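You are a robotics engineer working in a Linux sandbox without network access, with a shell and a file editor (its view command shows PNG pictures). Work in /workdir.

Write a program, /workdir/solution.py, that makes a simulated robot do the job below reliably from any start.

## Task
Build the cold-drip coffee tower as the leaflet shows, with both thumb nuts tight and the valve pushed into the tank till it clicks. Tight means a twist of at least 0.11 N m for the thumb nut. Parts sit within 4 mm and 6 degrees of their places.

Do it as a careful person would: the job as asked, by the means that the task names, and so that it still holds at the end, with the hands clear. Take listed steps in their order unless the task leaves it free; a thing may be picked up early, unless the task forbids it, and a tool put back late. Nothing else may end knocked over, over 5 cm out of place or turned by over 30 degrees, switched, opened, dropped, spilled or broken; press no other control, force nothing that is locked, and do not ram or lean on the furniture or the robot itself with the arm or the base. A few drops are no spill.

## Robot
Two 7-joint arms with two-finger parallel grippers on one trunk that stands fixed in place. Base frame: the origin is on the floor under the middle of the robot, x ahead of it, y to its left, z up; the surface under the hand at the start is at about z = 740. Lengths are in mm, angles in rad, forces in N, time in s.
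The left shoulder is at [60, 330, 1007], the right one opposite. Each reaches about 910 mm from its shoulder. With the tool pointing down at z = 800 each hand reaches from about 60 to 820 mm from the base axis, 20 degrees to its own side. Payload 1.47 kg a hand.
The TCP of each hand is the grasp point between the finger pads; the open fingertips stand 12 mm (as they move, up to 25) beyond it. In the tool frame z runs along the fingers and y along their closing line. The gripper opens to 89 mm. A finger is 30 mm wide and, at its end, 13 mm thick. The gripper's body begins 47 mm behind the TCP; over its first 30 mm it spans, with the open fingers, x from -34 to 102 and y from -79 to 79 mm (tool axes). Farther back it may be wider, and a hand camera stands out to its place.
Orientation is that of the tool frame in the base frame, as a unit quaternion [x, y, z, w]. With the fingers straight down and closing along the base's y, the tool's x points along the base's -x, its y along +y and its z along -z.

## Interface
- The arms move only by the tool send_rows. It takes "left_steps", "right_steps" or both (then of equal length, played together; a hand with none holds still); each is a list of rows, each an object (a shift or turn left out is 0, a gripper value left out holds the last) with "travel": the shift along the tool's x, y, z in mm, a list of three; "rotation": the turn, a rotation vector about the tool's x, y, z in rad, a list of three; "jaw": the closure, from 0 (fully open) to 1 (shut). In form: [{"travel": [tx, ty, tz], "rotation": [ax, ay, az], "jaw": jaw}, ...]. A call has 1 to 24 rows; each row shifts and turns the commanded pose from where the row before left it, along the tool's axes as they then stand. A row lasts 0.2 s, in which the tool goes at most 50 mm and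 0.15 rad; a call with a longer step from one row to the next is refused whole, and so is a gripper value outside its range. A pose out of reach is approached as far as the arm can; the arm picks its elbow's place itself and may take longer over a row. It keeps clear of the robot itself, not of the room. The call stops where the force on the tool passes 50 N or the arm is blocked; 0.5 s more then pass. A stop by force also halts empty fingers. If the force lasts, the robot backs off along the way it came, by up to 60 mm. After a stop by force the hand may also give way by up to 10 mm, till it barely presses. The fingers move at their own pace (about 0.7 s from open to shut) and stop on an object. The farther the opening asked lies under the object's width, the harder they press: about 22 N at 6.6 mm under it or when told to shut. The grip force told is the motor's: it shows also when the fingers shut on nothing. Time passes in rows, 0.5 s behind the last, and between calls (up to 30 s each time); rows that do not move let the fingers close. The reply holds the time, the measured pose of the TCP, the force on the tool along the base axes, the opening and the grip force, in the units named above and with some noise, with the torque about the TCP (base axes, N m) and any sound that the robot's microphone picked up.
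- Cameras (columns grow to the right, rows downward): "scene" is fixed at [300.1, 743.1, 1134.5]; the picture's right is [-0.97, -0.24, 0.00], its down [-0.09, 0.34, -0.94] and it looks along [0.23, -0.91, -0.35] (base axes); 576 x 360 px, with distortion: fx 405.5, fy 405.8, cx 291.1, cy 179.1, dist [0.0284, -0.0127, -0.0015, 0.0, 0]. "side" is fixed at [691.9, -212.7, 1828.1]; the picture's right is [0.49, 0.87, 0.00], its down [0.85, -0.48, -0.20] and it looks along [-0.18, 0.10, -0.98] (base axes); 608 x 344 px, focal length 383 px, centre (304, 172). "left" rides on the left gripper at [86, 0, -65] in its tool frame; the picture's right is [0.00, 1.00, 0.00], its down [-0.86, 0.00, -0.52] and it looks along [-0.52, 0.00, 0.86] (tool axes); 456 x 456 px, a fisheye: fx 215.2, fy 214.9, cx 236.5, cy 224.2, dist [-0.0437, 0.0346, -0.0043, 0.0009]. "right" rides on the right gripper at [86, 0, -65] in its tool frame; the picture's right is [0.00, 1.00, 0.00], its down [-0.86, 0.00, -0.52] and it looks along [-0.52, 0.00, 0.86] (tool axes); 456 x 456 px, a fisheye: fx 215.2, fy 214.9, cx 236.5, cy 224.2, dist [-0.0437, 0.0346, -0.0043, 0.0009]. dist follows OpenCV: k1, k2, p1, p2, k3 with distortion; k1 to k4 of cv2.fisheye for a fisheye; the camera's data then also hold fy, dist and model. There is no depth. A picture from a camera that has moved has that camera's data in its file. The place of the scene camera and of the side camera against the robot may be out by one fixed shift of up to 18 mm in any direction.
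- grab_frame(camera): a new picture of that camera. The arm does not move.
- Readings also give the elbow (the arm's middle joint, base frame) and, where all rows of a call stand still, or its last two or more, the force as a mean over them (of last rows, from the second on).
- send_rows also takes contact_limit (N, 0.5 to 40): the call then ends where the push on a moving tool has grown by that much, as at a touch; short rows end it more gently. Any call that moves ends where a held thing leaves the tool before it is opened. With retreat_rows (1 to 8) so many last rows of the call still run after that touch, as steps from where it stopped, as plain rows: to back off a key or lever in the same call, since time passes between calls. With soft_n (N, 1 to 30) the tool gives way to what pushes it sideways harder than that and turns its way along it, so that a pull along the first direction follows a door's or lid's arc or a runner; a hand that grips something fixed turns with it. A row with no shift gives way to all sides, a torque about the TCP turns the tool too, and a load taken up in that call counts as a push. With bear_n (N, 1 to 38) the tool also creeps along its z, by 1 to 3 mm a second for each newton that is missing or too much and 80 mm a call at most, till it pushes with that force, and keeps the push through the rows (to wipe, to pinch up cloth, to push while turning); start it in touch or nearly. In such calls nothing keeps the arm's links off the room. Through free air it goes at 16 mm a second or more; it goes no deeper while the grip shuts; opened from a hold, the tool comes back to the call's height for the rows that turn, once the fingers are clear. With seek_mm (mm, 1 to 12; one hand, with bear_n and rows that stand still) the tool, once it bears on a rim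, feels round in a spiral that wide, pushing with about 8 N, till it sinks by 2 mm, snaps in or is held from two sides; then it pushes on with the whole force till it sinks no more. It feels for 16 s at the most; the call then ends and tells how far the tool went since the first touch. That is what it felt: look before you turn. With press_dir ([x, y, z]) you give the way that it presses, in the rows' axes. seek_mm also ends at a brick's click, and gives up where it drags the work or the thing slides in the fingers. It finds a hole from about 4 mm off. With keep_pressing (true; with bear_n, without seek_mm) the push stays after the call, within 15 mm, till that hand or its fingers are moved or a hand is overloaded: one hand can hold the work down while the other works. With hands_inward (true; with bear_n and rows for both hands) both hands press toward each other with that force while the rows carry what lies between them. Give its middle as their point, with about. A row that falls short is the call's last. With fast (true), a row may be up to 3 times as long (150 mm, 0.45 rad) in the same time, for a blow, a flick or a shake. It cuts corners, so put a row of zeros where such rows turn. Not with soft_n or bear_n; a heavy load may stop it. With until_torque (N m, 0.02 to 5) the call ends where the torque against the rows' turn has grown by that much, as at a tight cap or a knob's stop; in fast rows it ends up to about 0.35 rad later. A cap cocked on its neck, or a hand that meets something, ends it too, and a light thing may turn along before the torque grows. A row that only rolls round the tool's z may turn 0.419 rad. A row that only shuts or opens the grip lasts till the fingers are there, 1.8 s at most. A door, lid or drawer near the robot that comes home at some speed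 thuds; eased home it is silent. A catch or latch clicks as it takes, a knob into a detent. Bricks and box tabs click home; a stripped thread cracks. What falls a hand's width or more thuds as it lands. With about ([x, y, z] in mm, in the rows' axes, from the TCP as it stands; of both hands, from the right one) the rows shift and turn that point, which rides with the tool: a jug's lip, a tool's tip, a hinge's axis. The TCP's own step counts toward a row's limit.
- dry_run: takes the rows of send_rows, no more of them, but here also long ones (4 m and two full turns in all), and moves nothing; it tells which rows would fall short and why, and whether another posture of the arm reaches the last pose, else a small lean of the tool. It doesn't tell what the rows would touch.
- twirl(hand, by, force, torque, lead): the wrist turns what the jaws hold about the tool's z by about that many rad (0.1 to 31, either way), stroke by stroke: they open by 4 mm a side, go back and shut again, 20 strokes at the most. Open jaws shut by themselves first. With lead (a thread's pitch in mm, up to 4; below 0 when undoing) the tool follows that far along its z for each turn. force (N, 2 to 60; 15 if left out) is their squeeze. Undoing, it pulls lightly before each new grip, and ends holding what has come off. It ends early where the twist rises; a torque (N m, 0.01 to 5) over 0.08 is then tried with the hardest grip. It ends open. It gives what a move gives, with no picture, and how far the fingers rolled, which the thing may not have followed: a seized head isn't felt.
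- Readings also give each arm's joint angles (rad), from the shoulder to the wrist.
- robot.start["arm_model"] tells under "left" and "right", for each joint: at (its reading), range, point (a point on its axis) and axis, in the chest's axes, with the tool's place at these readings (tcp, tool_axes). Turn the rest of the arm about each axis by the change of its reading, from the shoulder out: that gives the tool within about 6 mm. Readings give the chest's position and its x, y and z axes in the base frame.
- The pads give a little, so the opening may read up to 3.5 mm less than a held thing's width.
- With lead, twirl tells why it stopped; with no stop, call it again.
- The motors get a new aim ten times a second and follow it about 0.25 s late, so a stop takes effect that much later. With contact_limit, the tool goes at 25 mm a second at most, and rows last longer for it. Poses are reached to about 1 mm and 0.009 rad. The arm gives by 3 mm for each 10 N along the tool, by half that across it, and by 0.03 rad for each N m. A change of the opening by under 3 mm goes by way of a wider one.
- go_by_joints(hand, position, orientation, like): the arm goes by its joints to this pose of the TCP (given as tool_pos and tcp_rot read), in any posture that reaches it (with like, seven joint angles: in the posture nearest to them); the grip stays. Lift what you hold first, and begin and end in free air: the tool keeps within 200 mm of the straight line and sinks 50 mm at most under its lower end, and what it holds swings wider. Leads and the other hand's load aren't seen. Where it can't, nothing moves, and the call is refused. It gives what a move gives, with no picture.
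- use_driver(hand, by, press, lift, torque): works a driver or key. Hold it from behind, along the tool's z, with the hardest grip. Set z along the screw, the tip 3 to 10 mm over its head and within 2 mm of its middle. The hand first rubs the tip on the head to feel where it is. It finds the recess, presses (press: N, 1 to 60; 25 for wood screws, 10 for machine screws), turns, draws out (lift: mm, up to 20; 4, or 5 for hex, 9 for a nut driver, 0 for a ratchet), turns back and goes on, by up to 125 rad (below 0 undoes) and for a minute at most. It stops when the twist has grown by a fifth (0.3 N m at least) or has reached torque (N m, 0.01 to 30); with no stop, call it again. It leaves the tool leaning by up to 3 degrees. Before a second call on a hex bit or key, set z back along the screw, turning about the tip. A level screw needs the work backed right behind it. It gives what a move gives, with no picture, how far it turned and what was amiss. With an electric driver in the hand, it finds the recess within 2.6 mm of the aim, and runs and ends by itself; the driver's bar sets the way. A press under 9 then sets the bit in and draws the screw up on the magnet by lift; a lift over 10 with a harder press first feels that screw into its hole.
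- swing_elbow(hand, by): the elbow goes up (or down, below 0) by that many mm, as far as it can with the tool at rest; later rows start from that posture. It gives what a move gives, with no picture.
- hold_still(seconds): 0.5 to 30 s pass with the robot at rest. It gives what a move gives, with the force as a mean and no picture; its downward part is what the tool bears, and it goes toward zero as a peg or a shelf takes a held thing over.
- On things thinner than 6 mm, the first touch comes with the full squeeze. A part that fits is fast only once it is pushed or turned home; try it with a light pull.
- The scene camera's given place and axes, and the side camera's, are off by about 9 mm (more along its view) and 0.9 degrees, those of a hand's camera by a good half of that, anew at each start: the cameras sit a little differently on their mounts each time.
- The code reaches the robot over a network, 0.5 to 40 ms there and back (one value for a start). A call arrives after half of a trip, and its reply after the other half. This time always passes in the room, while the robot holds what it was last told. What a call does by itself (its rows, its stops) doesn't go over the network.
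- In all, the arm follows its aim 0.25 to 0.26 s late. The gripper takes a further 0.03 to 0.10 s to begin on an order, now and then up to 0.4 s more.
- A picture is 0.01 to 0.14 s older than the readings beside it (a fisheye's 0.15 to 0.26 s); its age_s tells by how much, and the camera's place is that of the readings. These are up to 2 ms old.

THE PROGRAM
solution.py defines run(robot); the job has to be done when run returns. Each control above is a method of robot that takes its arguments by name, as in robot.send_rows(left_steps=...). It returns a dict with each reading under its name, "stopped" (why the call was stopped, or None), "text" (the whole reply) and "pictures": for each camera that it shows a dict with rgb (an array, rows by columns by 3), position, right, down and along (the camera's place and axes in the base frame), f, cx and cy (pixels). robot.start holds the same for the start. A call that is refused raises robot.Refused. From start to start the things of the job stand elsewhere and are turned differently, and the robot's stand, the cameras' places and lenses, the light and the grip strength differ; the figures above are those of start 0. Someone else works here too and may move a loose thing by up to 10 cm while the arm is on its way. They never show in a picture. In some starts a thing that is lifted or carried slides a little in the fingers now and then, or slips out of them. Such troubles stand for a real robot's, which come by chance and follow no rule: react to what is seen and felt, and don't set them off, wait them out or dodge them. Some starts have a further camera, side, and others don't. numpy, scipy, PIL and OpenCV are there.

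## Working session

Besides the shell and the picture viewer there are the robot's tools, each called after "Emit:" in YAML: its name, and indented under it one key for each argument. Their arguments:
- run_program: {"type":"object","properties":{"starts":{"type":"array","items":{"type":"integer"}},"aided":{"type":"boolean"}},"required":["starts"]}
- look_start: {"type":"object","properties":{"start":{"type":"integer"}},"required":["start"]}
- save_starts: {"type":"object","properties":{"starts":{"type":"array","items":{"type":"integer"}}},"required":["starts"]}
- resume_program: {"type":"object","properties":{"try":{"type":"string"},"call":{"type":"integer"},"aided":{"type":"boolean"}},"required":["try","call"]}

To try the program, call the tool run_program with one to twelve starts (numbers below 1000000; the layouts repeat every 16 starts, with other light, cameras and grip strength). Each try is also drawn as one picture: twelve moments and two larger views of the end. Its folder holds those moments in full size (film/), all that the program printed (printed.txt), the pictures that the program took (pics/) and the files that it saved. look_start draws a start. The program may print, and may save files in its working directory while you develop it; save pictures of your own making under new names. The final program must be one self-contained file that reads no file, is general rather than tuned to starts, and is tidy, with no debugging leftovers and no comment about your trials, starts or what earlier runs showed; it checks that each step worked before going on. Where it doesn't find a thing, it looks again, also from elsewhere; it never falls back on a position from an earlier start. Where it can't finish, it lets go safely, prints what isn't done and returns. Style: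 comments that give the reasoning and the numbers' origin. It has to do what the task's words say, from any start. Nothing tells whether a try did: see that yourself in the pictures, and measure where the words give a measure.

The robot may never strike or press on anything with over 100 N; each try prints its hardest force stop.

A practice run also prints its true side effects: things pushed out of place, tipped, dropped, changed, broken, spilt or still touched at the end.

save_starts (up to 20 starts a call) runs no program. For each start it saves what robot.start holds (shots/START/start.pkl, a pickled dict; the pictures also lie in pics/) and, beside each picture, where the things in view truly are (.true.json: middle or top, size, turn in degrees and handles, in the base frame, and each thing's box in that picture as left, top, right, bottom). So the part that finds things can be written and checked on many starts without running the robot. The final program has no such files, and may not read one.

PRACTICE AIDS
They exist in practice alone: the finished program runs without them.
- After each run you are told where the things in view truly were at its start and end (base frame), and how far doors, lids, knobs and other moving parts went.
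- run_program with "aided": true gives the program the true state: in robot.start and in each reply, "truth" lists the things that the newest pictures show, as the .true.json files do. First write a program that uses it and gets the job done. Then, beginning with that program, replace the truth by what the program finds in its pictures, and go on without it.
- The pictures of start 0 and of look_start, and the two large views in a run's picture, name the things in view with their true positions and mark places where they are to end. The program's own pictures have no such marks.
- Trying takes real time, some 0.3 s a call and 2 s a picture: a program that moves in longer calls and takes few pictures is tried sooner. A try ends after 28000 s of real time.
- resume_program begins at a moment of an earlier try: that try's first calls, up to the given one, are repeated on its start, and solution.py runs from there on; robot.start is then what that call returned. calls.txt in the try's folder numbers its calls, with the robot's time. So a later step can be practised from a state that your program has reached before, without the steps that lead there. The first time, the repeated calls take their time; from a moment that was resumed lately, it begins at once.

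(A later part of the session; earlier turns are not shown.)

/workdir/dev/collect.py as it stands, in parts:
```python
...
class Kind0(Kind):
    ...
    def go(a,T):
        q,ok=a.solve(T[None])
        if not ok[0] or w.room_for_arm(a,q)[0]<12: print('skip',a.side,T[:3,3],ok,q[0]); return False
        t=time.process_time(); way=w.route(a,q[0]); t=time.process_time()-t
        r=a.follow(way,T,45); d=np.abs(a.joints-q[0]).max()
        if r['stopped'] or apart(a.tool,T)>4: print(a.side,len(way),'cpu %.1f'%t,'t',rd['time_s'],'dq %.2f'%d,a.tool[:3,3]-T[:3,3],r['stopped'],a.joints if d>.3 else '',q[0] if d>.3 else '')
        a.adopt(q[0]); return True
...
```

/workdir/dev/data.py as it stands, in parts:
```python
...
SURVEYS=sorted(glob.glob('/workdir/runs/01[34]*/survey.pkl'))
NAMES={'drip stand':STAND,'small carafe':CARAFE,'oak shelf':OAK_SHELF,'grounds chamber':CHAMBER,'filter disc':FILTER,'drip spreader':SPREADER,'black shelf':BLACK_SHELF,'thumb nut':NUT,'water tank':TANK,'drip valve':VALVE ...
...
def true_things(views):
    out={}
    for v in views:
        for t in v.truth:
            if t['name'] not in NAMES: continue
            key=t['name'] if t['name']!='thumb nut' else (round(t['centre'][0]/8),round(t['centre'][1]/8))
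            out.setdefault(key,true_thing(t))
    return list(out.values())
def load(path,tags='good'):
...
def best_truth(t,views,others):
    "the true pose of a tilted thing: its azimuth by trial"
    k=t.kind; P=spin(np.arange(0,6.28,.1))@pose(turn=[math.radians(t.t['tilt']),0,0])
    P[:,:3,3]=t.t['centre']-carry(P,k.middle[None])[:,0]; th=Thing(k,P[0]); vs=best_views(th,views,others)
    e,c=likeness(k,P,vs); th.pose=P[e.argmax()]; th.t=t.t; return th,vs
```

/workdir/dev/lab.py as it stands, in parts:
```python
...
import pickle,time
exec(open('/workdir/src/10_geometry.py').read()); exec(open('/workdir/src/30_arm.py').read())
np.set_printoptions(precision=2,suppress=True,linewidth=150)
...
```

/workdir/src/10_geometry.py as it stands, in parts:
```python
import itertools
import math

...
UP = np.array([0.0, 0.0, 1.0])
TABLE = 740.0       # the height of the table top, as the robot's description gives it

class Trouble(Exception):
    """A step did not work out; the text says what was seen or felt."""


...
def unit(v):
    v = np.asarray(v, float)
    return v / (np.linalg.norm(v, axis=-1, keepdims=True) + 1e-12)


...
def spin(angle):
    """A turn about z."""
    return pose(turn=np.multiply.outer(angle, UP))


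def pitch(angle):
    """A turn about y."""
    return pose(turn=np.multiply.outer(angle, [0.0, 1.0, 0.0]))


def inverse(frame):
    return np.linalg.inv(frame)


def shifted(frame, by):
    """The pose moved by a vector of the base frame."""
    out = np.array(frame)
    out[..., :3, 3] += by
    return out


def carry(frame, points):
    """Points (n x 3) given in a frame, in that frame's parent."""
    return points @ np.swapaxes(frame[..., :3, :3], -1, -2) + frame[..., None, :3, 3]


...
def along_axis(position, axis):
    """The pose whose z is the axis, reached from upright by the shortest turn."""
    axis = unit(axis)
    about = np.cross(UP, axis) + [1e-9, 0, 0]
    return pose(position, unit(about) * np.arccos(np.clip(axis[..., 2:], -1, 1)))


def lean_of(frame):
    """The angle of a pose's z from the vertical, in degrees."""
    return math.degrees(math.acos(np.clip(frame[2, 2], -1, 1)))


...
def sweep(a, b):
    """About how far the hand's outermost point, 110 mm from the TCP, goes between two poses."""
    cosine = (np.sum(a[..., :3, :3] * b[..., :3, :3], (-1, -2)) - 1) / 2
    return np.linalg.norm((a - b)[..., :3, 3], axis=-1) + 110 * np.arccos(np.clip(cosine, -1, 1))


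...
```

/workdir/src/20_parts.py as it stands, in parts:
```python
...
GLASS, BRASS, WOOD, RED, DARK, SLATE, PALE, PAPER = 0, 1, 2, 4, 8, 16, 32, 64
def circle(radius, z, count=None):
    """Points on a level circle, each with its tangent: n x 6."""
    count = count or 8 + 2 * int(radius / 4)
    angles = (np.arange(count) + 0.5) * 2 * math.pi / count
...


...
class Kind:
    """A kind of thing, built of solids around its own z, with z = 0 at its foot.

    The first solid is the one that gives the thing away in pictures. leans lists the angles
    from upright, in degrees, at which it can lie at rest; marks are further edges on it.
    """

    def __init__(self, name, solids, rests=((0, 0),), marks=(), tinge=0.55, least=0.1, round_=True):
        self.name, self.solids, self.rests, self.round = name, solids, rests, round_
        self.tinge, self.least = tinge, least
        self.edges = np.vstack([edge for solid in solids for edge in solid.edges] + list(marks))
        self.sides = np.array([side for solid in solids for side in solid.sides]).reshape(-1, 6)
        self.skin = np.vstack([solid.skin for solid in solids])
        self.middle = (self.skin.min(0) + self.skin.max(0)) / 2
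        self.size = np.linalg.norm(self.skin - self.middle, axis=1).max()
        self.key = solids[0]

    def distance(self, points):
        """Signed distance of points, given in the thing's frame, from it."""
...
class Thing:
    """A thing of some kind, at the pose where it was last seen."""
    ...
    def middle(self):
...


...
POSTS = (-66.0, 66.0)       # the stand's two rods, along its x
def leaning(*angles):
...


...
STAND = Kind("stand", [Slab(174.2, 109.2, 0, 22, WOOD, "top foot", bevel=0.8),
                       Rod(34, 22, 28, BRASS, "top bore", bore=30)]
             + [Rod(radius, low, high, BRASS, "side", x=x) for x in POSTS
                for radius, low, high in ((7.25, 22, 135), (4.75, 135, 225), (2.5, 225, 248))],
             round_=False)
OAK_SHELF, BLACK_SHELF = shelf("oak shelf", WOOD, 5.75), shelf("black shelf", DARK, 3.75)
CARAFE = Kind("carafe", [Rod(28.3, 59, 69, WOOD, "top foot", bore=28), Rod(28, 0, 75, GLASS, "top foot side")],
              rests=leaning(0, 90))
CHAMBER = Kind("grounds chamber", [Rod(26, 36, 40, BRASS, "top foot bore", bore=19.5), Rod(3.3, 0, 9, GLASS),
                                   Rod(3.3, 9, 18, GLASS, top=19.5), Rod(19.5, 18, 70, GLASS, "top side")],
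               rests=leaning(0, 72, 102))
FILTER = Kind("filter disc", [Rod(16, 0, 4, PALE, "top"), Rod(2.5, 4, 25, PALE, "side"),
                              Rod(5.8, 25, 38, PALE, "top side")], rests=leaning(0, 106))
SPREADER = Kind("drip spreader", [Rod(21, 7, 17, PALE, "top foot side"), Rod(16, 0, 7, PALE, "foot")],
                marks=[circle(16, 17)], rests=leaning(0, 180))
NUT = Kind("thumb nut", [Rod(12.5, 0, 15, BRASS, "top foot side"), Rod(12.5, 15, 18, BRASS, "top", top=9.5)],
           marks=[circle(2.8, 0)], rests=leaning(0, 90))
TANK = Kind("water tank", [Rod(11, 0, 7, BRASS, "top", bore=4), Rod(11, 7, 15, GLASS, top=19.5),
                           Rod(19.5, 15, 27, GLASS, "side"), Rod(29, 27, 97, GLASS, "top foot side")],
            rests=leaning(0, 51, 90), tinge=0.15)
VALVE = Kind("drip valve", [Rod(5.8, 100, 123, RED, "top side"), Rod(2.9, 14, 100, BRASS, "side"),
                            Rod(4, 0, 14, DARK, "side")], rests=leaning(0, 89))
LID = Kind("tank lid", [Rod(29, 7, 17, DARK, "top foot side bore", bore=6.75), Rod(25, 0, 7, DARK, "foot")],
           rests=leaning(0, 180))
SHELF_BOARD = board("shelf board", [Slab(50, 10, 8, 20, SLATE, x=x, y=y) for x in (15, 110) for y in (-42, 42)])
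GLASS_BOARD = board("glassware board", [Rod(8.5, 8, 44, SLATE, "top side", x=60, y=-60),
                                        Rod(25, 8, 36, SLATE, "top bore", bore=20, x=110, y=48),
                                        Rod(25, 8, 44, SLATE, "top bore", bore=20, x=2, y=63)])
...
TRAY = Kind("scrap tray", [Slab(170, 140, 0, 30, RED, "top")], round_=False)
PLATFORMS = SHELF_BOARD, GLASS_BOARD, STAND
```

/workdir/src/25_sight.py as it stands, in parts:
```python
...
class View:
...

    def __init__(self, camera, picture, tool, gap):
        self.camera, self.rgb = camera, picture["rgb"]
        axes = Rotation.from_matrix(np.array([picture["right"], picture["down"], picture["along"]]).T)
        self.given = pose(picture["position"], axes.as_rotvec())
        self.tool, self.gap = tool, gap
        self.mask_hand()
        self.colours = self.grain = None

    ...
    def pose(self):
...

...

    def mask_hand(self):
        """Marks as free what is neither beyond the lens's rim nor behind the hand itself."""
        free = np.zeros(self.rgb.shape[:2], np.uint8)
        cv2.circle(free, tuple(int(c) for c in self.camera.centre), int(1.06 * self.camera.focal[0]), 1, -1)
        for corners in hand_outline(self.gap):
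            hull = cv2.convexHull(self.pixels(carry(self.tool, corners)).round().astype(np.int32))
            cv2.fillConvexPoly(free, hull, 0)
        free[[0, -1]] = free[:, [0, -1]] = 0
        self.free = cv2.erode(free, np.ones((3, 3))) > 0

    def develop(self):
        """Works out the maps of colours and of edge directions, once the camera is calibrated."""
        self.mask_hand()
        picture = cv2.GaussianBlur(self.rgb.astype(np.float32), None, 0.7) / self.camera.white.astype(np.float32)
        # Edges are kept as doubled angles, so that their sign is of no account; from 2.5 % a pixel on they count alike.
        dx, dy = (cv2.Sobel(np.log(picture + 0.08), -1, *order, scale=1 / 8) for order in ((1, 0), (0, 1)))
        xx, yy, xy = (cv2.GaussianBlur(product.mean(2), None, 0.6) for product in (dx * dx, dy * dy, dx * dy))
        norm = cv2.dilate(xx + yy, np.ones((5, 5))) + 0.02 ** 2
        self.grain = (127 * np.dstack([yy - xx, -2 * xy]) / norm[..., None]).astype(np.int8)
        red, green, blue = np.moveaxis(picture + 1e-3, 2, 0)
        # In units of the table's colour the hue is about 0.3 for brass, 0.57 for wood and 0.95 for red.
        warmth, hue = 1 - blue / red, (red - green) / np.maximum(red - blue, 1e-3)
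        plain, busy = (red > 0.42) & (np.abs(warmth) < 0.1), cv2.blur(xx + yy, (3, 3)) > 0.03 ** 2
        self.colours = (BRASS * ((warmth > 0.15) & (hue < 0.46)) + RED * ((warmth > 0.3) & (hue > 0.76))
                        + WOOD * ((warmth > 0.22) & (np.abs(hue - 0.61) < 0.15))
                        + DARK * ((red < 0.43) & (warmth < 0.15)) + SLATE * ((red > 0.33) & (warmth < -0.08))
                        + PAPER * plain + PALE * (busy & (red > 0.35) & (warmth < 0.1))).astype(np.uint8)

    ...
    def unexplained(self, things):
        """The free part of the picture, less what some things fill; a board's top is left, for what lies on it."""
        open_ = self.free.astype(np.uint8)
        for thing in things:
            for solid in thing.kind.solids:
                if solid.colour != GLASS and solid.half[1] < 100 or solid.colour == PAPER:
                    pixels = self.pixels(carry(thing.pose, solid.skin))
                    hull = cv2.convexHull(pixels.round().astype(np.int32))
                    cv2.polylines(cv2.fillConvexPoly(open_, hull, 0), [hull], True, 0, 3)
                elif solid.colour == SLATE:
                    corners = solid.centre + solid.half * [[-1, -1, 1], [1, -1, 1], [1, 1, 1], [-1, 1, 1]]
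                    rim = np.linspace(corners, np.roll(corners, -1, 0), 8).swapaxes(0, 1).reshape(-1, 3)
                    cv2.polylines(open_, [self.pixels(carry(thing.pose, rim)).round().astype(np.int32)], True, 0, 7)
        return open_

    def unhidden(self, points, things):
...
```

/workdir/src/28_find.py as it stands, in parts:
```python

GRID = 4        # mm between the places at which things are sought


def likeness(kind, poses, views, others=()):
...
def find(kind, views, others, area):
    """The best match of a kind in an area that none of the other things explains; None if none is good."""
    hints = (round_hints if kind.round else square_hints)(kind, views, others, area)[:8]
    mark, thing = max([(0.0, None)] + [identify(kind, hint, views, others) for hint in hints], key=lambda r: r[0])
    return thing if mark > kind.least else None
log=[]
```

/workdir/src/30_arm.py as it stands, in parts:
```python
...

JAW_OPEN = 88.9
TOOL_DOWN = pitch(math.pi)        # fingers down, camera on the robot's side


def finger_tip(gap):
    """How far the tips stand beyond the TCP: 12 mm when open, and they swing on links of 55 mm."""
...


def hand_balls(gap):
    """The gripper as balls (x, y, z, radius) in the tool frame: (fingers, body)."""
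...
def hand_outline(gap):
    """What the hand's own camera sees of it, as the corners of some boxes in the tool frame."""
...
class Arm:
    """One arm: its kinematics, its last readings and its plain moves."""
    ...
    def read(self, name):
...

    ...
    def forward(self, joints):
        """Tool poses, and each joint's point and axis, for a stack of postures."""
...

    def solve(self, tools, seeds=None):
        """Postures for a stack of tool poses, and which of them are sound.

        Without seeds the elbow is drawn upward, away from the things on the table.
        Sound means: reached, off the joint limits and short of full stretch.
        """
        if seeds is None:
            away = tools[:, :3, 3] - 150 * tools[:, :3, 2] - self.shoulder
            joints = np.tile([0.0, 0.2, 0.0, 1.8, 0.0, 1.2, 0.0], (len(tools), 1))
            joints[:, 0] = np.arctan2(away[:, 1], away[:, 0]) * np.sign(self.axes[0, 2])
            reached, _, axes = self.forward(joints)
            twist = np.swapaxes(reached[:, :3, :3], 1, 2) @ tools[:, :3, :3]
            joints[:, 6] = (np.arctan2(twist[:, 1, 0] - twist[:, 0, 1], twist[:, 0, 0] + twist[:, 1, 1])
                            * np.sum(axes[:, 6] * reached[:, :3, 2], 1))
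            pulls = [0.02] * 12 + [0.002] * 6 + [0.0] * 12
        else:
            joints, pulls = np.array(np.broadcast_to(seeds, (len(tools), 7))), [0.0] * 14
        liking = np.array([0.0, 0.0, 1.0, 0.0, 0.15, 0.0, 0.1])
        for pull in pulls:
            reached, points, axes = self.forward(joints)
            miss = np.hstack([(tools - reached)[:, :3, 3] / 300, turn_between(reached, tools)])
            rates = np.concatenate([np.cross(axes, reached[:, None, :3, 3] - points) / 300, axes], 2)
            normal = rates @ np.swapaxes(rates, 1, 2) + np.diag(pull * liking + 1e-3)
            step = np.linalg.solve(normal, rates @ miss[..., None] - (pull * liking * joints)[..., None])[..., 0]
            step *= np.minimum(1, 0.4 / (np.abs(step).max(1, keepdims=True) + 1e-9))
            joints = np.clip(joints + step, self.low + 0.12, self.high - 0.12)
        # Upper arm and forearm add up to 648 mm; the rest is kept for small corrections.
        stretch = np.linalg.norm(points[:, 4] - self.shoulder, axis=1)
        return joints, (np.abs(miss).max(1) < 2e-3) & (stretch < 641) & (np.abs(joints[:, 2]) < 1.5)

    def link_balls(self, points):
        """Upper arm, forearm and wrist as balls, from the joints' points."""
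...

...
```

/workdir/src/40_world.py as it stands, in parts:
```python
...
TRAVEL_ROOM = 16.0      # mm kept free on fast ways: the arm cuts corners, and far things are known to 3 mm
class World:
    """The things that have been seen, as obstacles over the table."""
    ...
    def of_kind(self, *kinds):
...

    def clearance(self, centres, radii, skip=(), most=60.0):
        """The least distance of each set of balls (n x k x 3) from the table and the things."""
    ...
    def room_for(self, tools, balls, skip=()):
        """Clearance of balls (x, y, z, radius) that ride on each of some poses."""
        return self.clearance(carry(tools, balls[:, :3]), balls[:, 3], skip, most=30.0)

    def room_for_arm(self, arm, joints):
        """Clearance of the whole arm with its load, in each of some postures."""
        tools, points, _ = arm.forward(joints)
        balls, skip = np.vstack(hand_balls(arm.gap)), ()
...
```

```bash
cd /workdir; python - <<'P'
def sub(f,a,b):
    s=open(f).read(); assert a in s,(f,a); open(f,'w').write(s.replace(a,b,1))
sub('src/10_geometry.py','''class Trouble(Exception):
    """A step did not work out; the text says what was seen or felt."""
''','''class Setback(Exception):
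    """A step did not work out, but may at another try; the text says what was seen or felt."""
''')
s=open('src/40_world.py').read().replace('Trouble','Setback'); open('src/40_world.py','w').write(s)
sub('src/20_parts.py','''    The first solid is the one that gives the thing away in pictures. leans lists the angles
    from upright, in degrees, at which it can lie at rest; marks are further edges on it.
    """

    def __init__(self, name, solids, rests=((0, 0),), marks=(), tinge=0.55, least=0.1, round_=True):
        self.name, self.solids, self.rests, self.round = name, solids, rests, round_
        self.tinge, self.least = tinge, least
''','''    The first solid, the key, gives the thing away in pictures, where at least the share tinge of it
    shows its colour; waist numbers the solid that is gripped. rests lists the ways in which the thing
    can lie: (degrees from upright, height over the table). marks are further edges on it.
    """

    def __init__(self, name, solids, rests=((0, 0),), marks=(), waist=0, tinge=0.55, round_=True):
        self.name, self.solids, self.rests, self.tinge, self.round = name, solids, rests, tinge, round_
''')
sub('src/20_parts.py','''        self.key = solids[0]
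''','''        self.key, self.waist = solids[0], solids[waist]
        self.width = 2 * self.waist.half[1]
''')
sub('src/20_parts.py','''              rests=leaning(0, 90))
CHAMBER''','''              rests=leaning(0, 90), waist=1)
CHAMBER''')
sub('src/20_parts.py','rests=leaning(0, 72, 102))','rests=leaning(0, 72, 102), waist=3)')
sub('src/20_parts.py','rests=leaning(0, 106))','rests=leaning(0, 106), waist=2)')
sub('src/20_parts.py','rests=leaning(0, 51, 90), tinge=0.15)','rests=leaning(0, 51, 90), waist=3, tinge=0.15)')
sub('src/25_sight.py','''            for solid in thing.kind.solids:
                if solid.colour != GLASS and solid.half[1] < 100 or solid.colour == PAPER:
                    pixels = self.pixels(carry(thing.pose, solid.skin))
                    hull = cv2.convexHull(pixels.round().astype(np.int32))
                    cv2.polylines(cv2.fillConvexPoly(open_, hull, 0), [hull], True, 0, 3)
                elif solid.colour == SLATE:
                    corners = solid.centre + solid.half * [[-1, -1, 1], [1, -1, 1], [1, 1, 1], [-1, 1, 1]]
                    rim = np.linspace(corners, np.roll(corners, -1, 0), 8).swapaxes(0, 1).reshape(-1, 3)
                    cv2.polylines(open_, [self.pixels(carry(thing.pose, rim)).round().astype(np.int32)], True, 0, 7)
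        return open_
''','''            for solid in thing.kind.solids:
                if solid.colour == SLATE and solid is thing.kind.key:
                    corners = solid.centre + solid.half * [[-1, -1, 1], [1, -1, 1], [1, 1, 1], [-1, 1, 1]]
                    rim = np.linspace(corners, np.roll(corners, -1, 0), 8).swapaxes(0, 1).reshape(-1, 3)
                    cv2.polylines(open_, [self.pixels(carry(thing.pose, rim)).round().astype(np.int32)], True, 0, 7)
                elif solid.colour != GLASS and thing.kind is not SHELF_BOARD:
                    self.blot(open_, carry(thing.pose, solid.skin))
        return open_
''')
sub('src/25_sight.py','''    def __init__(self, camera, picture, tool, gap):
        self.camera, self.rgb = camera, picture["rgb"]
''','''    def __init__(self, camera, picture, tool, gap, load=None):
        self.camera, self.rgb = camera, picture["rgb"]
''')
sub('src/25_sight.py','''        self.tool, self.gap = tool, gap
        self.mask_hand()
''','''        self.tool, self.gap = tool, gap
        self.mask_hand(load)
''')
sub('src/25_sight.py','''    def mask_hand(self):
        """Marks as free what is neither beyond the lens's rim nor behind the hand itself."""
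        free = np.zeros(self.rgb.shape[:2], np.uint8)
        cv2.circle(free, tuple(int(c) for c in self.camera.centre), int(1.06 * self.camera.focal[0]), 1, -1)
        for corners in hand_outline(self.gap):
            hull = cv2.convexHull(self.pixels(carry(self.tool, corners)).round().astype(np.int32))
            cv2.fillConvexPoly(free, hull, 0)
        free[[0, -1]] = free[:, [0, -1]] = 0
        self.free = cv2.erode(free, np.ones((3, 3))) > 0
''','''    def blot(self, mask, points):
        """Clears a mask over a convex body, and a pixel beyond."""
        hull = cv2.convexHull(self.pixels(points).round().astype(np.int32))
        cv2.polylines(cv2.fillConvexPoly(mask, hull, 0), [hull], True, 0, 2)

    def mask_hand(self, load=None):
        """Marks as free what is neither beyond the lens's rim nor behind the hand or its load (tool frame)."""
        free = np.zeros(self.rgb.shape[:2], np.uint8)
        cv2.circle(free, tuple(int(c) for c in self.camera.centre), int(1.055 * self.camera.focal[0]), 1, -1)
        bodies = [carry(load.pose, solid.skin) for solid in load.kind.solids] if load else []
        for corners in hand_outline(self.gap) + bodies:
            self.blot(free, carry(self.tool, corners))
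        free[[0, 1, -2, -1]] = free[:, [0, 1, -2, -1]] = 0
        self.free = free > 0

    def from_hand(self):
        """The same view in the tool's frame, in which a load stands still."""
        view = copy.copy(self)
        view.given, view.tool = inverse(self.tool) @ self.given, np.eye(4)
        view.mask_hand()
        return view
''')
sub('src/25_sight.py','''    def __init__(self, camera, picture, tool, gap, load=None):''','''    def __init__(self, camera, picture, tool, gap):''')
sub('src/25_sight.py','''        self.mask_hand(load)
        self.colours''','''        self.mask_hand()
        self.colours''')
sub('src/25_sight.py','''    def develop(self):
        """Works out the maps of colours and of edge directions, once the camera is calibrated."""
        self.mask_hand()
''','''    def develop(self, load=None):
        """Works out the maps of colours and of edge directions, once the camera is calibrated."""
        self.mask_hand(load)
''')
sub('src/10_geometry.py','import itertools\n','import copy\nimport itertools\n')
sub('src/28_find.py','mark > kind.least','mark > SURE')
sub('src/28_find.py','GRID = 4        # mm between the places at which things are sought\n','GRID = 4        # mm between the places at which things are sought\nSURE = 0.25     # the certainty from which on a thing counts as seen\n')
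sub('src/30_arm.py','''    def solve(self''','''    def stretch(self, tools):
        """The least distance of the wrist from the shoulder for some tool poses.

        By the arm's model the wrist lies 247 mm behind the TCP and 76 mm off the tool's axis.
        """
        away = self.shoulder - tools[..., :3, 3] + 247 * tools[..., :3, 2]
        along = np.sum(away * tools[..., :3, 2], -1)
        return np.hypot(np.sqrt(np.sum(away ** 2, -1) - along ** 2) - 76, along)

    def solve(self''')
sub('src/30_arm.py','''        # Upper arm and forearm add up to 648 mm; the rest is kept for small corrections.
        stretch = np.linalg.norm(points[:, 4] - self.shoulder, axis=1)
        return joints, (np.abs(miss).max(1) < 2e-3) & (stretch < 641) &''','''        stretch = np.linalg.norm(points[:, 4] - self.shoulder, axis=1)
        return joints, (np.abs(miss).max(1) < 2e-3) & (stretch < REACH) &''')
sub('src/30_arm.py','JAW_OPEN = 88.9\n','JAW_OPEN = 88.9\nREACH = 641.0       # upper arm and forearm add up to 648 mm; the rest is kept for small corrections\n')
P
cat > src/45_plan.py <<'P'


# ------------------------------------------------------------------ holds, and the ways to and from them

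GATE_ROOM = TRAVEL_ROOM + 2
TAKING, LEAVING = 13.0, 7.0     # by how many mm the fingers stand wider than a thing that they come to, or leave
SLANTS = ((0,), (15, -15, 30, -30), (45, -45, 60, -60), (75, -75, 90, -90, 105, -105))


def hand(gap):
    """The whole hand as balls; its body is made 2 mm fatter, as it is known less well than the fingers."""
    fingers, body = hand_balls(min(gap, JAW_OPEN))
    return np.vstack([fingers, body + [0, 0, 0, 2]])


def room_from(kind, holds, balls):
    """Clearance between a thing and balls that ride on some poses in its frame."""
    return (kind.distance(carry(holds, balls[:, :3])) - balls[:, 3]).min(-1)


def holds_of(kind, slant):
    """Tool poses in a kind's frame that grip its waist, pitched by slant degrees; the best come first.

    Returns them with their merits, and with the number of the upright line that each has its fingertips on.
    """
    waist, tip = kind.waist, finger_tip(kind.width)
    half = waist.half[2]
    # Rolled by 11 degrees, the pads meet a shelf's diagonal squarely; that adds 40 mm of reach.
    lines = np.array(list(itertools.product((0, 5, -5, 10, -10, 15, -15), (0,)) if kind.round
                          else itertools.product((0, 8, -8, 16, -16, 26, -26, 44, -44, 64, -64), (0, 0.19, -0.19))))
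    heights = np.arange(max(-half - 5.5, half - 38), half + 10, 1.0 if half < 10 else 2.0)
    line = np.repeat(np.arange(len(lines)), len(heights))
    (x, roll), z = lines[line].T, np.tile(heights, len(lines))
    holds = (pose(waist.centre, np.outer(roll, [1, 0, 0])) @ pose(np.c_[x, 0 * x, z])
             @ pitch(math.radians(slant)) @ TOOL_DOWN @ pose([0, 0, -tip]))
    # The pads, 30 by 38 mm, touch the waist along a line on either side; cover is the length of it in mm.
    touch = np.array([(0, side * waist.half[1], up) for side in (-1, 1) for up in np.arange(0.25 - half, half, 0.5)])
    touch = waist.centre + touch + np.outer(x * (not kind.round), [1, 0, 0])[:, None]
    across, _, along = np.moveaxis(carry(inverse(holds), touch), -1, 0)
    on_pad = (np.abs(across) < 14) & (along < tip) & (along > tip - 36)
    cover = on_pad.reshape(len(holds), 2, -1).sum(2).min(1) / 2
    aside = np.abs((across * on_pad).sum(1) / (on_pad.sum(1) + 1e-9))
    merits = (np.minimum(cover, 16) + 0.2 * cover - 0.25 * aside - 0.05 * np.abs(x)
              - 0.08 * abs(slant) - 30 * np.abs(roll))
    good = np.flatnonzero((cover >= 6) & (room_from(kind, holds, hand(kind.width + 5)) > 1.5))
    good = good[np.argsort(-merits[good])]
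    return holds[good], merits[good], line[good]


def turns_of(kind, frame):
    """The poses in which a thing looks the same as in one; one of them has its y level."""
    if not kind.round:
        return frame @ spin(np.array([0, math.pi]))
    axis = frame[:3, 2]
    first = math.atan2(axis[1], axis[0]) if lean_of(frame) > 3 else 0.0
    return along_axis(frame[:3, 3], axis) @ spin(first + np.arange(24) * math.pi / 12)


class Visit:
    """How an arm takes or leaves a thing: the tool's pose there, and the two gates at which free travel ends.

    The empty gate lies back along the fingers, the loaded one straight above. Each has its posture.
    """

    def __init__(self, arm, hold, tools, postures, cost):
        self.arm, self.hold, self.cost = arm, hold, cost
        self.empty, self.tool, self.loaded = tools
        self.empty_posture, _, self.loaded_posture = postures


def best_visit(world, arm, thing, frames, hold, spare, slack=0.0):
    """The best visit to a thing that is, or is to be, in one of some poses; None if none is free and in reach.

    slack lessens the room asked for: a hold that has been measured must not fail by a hair.
    """
    kind, skip = thing.kind, (thing,)
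    opened, shut = hand(kind.width + spare), hand(kind.width)
    frames = frames[arm.stretch(frames @ hold) < REACH]
    frames = frames[world.room_for(frames @ hold, np.vstack([opened, shut]), skip) > 1 - 2 * slack]
    if not len(frames):
        return None
    steps = np.outer(np.arange(0, 280, 10), UP)
    backed, lifted = frames[:, None] @ hold @ pose(-steps), pose(steps) @ frames[:, None]
    # Empty hands travel wide open, so a gate has room for that too.
    both = np.vstack([opened, hand(JAW_OPEN)])
    out, up = world.room_for(backed, opened, skip), world.room_for(lifted @ hold, shut, skip)
    gates = [np.minimum(world.room_for(backed, both, skip), room_from(kind, hold @ pose(-steps), both)),
             np.minimum(up, world.room_for(lifted, kind.balls(np.eye(4)), skip))]
    back, rise = ((room >= GATE_ROOM).argmax(1) for room in gates)
    # At the first step the fingertips may be just above what the thing stands on; from then on it's sideways room.
    room = np.array([min(out[i, 1:back[i] + 2].min(), up[i, 1:rise[i] + 2].min()) for i in range(len(frames))])
    each = np.arange(len(frames))
    tools = np.stack([backed[each, back], frames @ hold, lifted[each, rise] @ hold], 1)
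    stretch = arm.stretch(tools).max(1)
    good = np.flatnonzero((back > 0) & (rise > 0) & (room > 2.5 - slack) & (stretch < REACH - 3 + 3 * slack))
    if not len(good):
        return None
    tools, postures, sound, seeds = tools[good], [], True, None
    for stage in range(3):
        seeds, reached = arm.solve(tools[:, stage], seeds)
        sound = sound & reached & (world.clearance(*arm.link_balls(arm.forward(seeds)[1])) > 15)
        postures.append(seeds)
    postures = np.stack(postures, 1)
    # Room counts most; then come a wrist far from its stop, a bent arm, an upright tool and a short way.
    costs = (-np.minimum(room[good], 8) + 8 * np.maximum(np.abs(postures[..., 6]).max(1) - 2.2, 0)
             + 0.1 * np.maximum(stretch[good] - 605, 0) + 3 * tools[:, 1, 2, 2]
             + np.abs(postures[:, 1] - arm.joints)[:, 3:].max(1) + np.where(sound, 0, np.inf))
    best = costs.argmin()
    return Visit(arm, hold, tools[best], postures[best], costs[best]) if sound[best] else None


def plan_carry(world, arms, thing, place, slants=SLANTS):
    """The visit that takes a thing up in such a way that the same arm can put it in a place; None if there is none."""
    kind = thing.kind
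    ends = (turns_of(kind, thing.pose), TAKING), (turns_of(kind, place), LEAVING)
    for tier in slants:
        options = []
        for slant, arm in itertools.product(tier, arms):
            holds, merits, lines = holds_of(kind, slant)
            # A quick look at the two ends alone sorts out most holds.
            left = np.arange(len(holds))
            for frames, spare in ends:
                tools = frames @ holds[left, None]
                free = arm.stretch(shifted(tools, 20 * UP)) < REACH - 3
                balls = np.vstack([hand(kind.width + spare), hand(kind.width)])
                free[free] = world.room_for(tools[free], balls, (thing,)) > 1
                left = left[free.any(1)]
            for i in left[np.sort(np.unique(lines[left], return_index=True)[1])][:2 if kind.round else 8]:
                leave = best_visit(world, arm, thing, ends[1][0], holds[i], LEAVING)
                take = leave and best_visit(world, arm, thing, ends[0][0], holds[i], TAKING)
                if take:
                    options.append((take.cost + leave.cost - merits[i], take))
        if options:
            return min(options, key=lambda option: option[0])[1]
    return None


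def resting_places(world, arms, thing):
    """Free and level places for a thing to stand upright in; those that both arms reach best come first."""
    kind = thing.kind
    headings = [0.0] if kind.round else np.arange(6) * math.pi / 6
    x, y, z, heading = np.array(list(itertools.product(
        world.front + np.arange(75, 300, 15), np.arange(-360, 361, 15), TABLE + np.array([0, 8]), headings))).T
    places = pose(np.c_[x, y, z], np.outer(heading, UP))
    # Probes 14 mm over its footprint, and a little beyond, must all be just that far from anything.
    footprint = np.unique(np.vstack([kind.skin[:, :2] + 5 * unit(kind.skin[:, :2]), [0, 0]]).round(), axis=0)
    probes = carry(places, np.c_[footprint, np.full(len(footprint), 14)])
    room = world.clearance(probes.reshape(-1, 1, 3), 0.0, (thing,), most=20.0).reshape(len(places), -1)
    places = places[np.abs(room - 14).max(1) < 0.6]
    tools = shifted(places @ TOOL_DOWN, 40 * UP)
    costs = (np.maximum(np.max([arm.stretch(tools) for arm in arms], 0), 540) - 2 * world.room_for(tools, hand(JAW_OPEN), (thing,))
             + 0.15 * np.linalg.norm(places[:, :3, 3] - thing.middle, axis=1))
    chosen = []
    for place in places[np.argsort(costs)]:
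        if len(chosen) < 8 and all(sweep(place, other) > 50 for other in chosen + [thing.pose]):
            chosen.append(place)
    return chosen


def plan_way(world, arms, thing, seat):
    """How a thing gets to its seat: (the visit that takes it up, None), or by way of a stop: (that visit, the stop)."""
    # A hand-over on the table is better than a hold on a few millimetres with the hand far aslant.
    for slants in (SLANTS[:2], SLANTS):
        take = plan_carry(world, arms, thing, seat, slants)
        if take:
            return take, None
        origin = thing.pose
        for stop in resting_places(world, arms, thing) if thing.kind in STEADY else ():
            take = plan_carry(world, arms, thing, stop, slants)
            thing.pose = stop
            onward = take and plan_carry(world, arms, thing, seat, SLANTS[:2])
            thing.pose = origin
            if onward:
                return take, stop
    raise Setback(f"no arm can take the {thing.kind.name} from where it lies to its place")
P
python - <<'P'
def sub(f,a,b):
    s=open(f).read(); assert a in s,(f,a); open(f,'w').write(s.replace(a,b,1))
sub('/workdir/src/20_parts.py','PLATFORMS = SHELF_BOARD, GLASS_BOARD, STAND\n','''PLATFORMS = SHELF_BOARD, GLASS_BOARD, STAND
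STEADY = OAK_SHELF, BLACK_SHELF, CARAFE, FILTER, SPREADER, NUT, LID       # these stand safely on their own feet


class Step:
    """A part, the part that takes it in, and where: x along the stand, heights of its foot over the table.

    At entry the foot first meets the tower and at seat it ends; at release, if given, the fingers let go.
    """

    def __init__(self, kind, host, entry, seat, release=None, x=0.0):
        self.kind, self.host, self.entry, self.seat, self.x = kind, host, entry, seat, x
        self.release = seat if release is None else release


# The leaflet's steps 2 to 11; step 1 is the stand itself. The fingers don't fit into the chamber, so the
# filter drops the last of its way. A nut is let go where its thread begins.
STEPS = (Step(CARAFE, STAND, 29, 22), Step(OAK_SHELF, STAND, 248, 135), Step(CHAMBER, OAK_SHELF, 146, 110),
         Step(FILTER, CHAMBER, 180, 131, release=155), Step(SPREADER, CHAMBER, 180, 173),
         Step(BLACK_SHELF, STAND, 248, 225), *(Step(NUT, STAND, 248, 236, release=241.7, x=x) for x in POSTS),
         Step(TANK, BLACK_SHELF, 236, 209), Step(VALVE, TANK, 240, 217), Step(LID, TANK, 340, 299))
''')
sub('/workdir/src/40_world.py','''        """Clearance of balls (x, y, z, radius) that ride on each of some poses."""
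        return self.clearance(carry(tools, balls[:, :3]), balls[:, 3], skip, most=30.0)
''','''        """Clearance of balls (x, y, z, radius) that ride on each of some poses."""
        flat = tools.reshape(-1, 4, 4)
        rooms = [self.clearance(carry(flat[i:i + 600], balls[:, :3]), balls[:, 3], skip, most=30.0)
                 for i in range(0, len(flat), 600)]
        return np.concatenate([[]] + rooms).reshape(tools.shape[:-2])
''')
P
cat > dev/lay.py <<'P'
"true layouts for planning offline"
exec(open('/workdir/dev/data.py').read())
import json
class Fake:
    def __init__(s,i): s.start=pickle.load(open(f'/workdir/shots/{i}/start.pkl','rb'))
def layout(i):
    c=f'/tmp/lay{i}.pkl'
    if not os.path.exists(c):
        f=SURVEYS[i] if i<12 else glob.glob(f'/workdir/runs/01[12]_start{i+16}/survey.pkl')[0]
        cams,views=load(f); views=views[:14]; T=true_things(views)
        for t in T:
            if t.t['tilt']>2: t.pose=best_truth(t,views,[])[0].pose
        pickle.dump([(t.t['name'],t.pose) for t in T],open(c,'wb'))
    w=World(); w.things=[Thing(NAMES[n],p) for n,p in pickle.load(open(c,'rb'))]
    b=w.of_kind(SHELF_BOARD)[0]
    if carry(inverse(b.pose),w.of_kind(BLACK_SHELF)[0].middle[None])[0,0]<0: b.pose=b.pose@spin(math.pi)
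    w.front=min(carry(t.pose,t.kind.skin)[:,0].min() for t in w.of_kind(SHELF_BOARD,GLASS_BOARD))
    r=Fake(i); rd=dict(r.start); return w,[Arm(r,s,rd) for s in('left','right')]
def tell(v):
    h=v.hold; return '%s sl%d r%d x%.0f tipz%.0f c%.1f'%(v.arm.side[0],round(math.degrees(math.atan2(-h[0,2],-h[2,2]))),round(math.degrees(math.asin(h[1,2]))),h[0,3],h[2,3]+h[2,2]*22,v.cost)
if __name__=='__main__':
  for i in map(int,sys.argv[1:]):
    w,arms=layout(i); st=w.of_kind(STAND)[0]; done=[]; out=[]
    st.pose=shifted(st.pose,{4:[-35,-15,0],5:[-25,0,0],7:[-80,-25,0]}.get(i,[0,0,0]))
    for s in STEPS:
        th=[t for t in w.of_kind(s.kind) if t not in done][0]; seat=st.pose@pose([s.x,0,s.release]); t0=time.time(); txt=''
        try:
            for _ in range(3):
                v,stop=plan_way(w,arms,th,seat); txt+=tell(v)
                if stop is None: break
                txt+=' >%s> '%stop[:3,3].round(); th.pose=stop
        except Setback as e: txt+='FAIL'
        out.append('%s[%s %.0fs]'%(s.kind.name.split()[-1][:4],txt,time.time()-t0)); th.pose=st.pose@pose([s.x,0,s.seat]); done.append(th)
    print(i,*out,flush=True)
P
export OMP_NUM_THREADS=1 OPENBLAS_NUM_THREADS=1; time (timeout 500 python dev/lay.py 0 1 & timeout 500 python dev/lay.py 3 7; wait)
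```

```text
3 cara[l sl0 r0 x-0 tipz37 c-10.1 3s] shel[l sl0 r0 x-16 tipz-2 c-9.4 4s] cham[r sl0 r0 x-0 tipz44 c-10.4 3s] disc[r sl0 r0 x-0 tipz29 c-10.1 2s] spre[r sl0 r0 x-0 tipz3 c-9.0 1s] shel[l sl0 r0 x-0 tipz-6 c-9.5 4s] nut[l sl-60 r0 x-17 tipz9 c-9.4 15s] nut[r sl0 r0 x-0 tipz4 c-10.2 2s] tank[r sl0 r0 x-0 tipz58 c-10.3 1s] valv[r sl0 r0 x-0 tipz97 c-10.4 1s] lid[r sl0 r0 x-0 tipz6 c-9.8 2s]
0 cara[r sl0 r0 x-0 tipz37 c-10.3 2s] shel[r sl0 r0 x-16 tipz-2 c-9.0 5s] cham[r sl0 r0 x-0 tipz44 c-10.3 2s] disc[r sl0 r0 x-0 tipz29 c-9.9 2s] spre[r sl0 r0 x-0 tipz3 c-10.3 2s] shel[l sl0 r0 x26 tipz-4 c-9.8 4s] nut[l sl-45 r0 x-18 tipz8 c-8.2 14s] nut[r sl-15 r0 x-1 tipz7 c-9.6 7s] tank[r sl15 r0 x0 tipz60 c-10.2 10s] valv[r sl0 r0 x-0 tipz97 c-10.3 1s] lid[r sl0 r0 x-0 tipz6 c-6.4 1s]
7 cara[r sl0 r0 x-0 tipz37 c-10.2 2s] shel[l sl30 r0 x75 tipz-1 c-9.9 2s] cham[r sl0 r0 x-0 tipz44 c-6.8 2s] disc[r sl0 r0 x-0 tipz29 c-10.4 1s] spre[r sl0 r0 x-0 tipz3 c-9.4 1s] shel[l sl15 r-11 x69 tipz-2 c-9.8 1s] nut[l sl30 r0 x2 tipz11 c-9.9 2s] nut[r sl0 r0 x-5 tipz4 c-7.8 1s] tank[r sl0 r0 x-0 tipz58 c-10.4 1s] valv[r sl-30 r0 x-7 tipz105 c-9.8 3s] lid[r sl-15 r0 x-5 tipz7 c-8.7 5s]
1 cara[r sl0 r0 x-0 tipz37 c-8.7 2s] shel[l sl15 r0 x-39 tipz-1 c-9.8 3s] cham[r sl0 r0 x5 tipz44 c-5.9 1s] disc[r sl0 r0 x-0 tipz29 c-9.8 1s] spre[r sl0 r0 x-0 tipz3 c-10.2 1s] shel[l sl0 r0 x64 tipz-3 c-8.6 1s] nut[r sl0 r0 x-0 tipz4 c-10.3 3s] nut[l sl30 r0 x2 tipz11 c-10.0 3s] tank[l sl-30 r0 x-1 tipz60 c-8.6 8s] valv[r sl15 r0 x1 tipz97 c-10.3 5s] lid[l sl15 r0 x5 tipz7 c-10.4 3s]
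real	1m23.183s
user	2m25.614s
sys	0m1.006s
```

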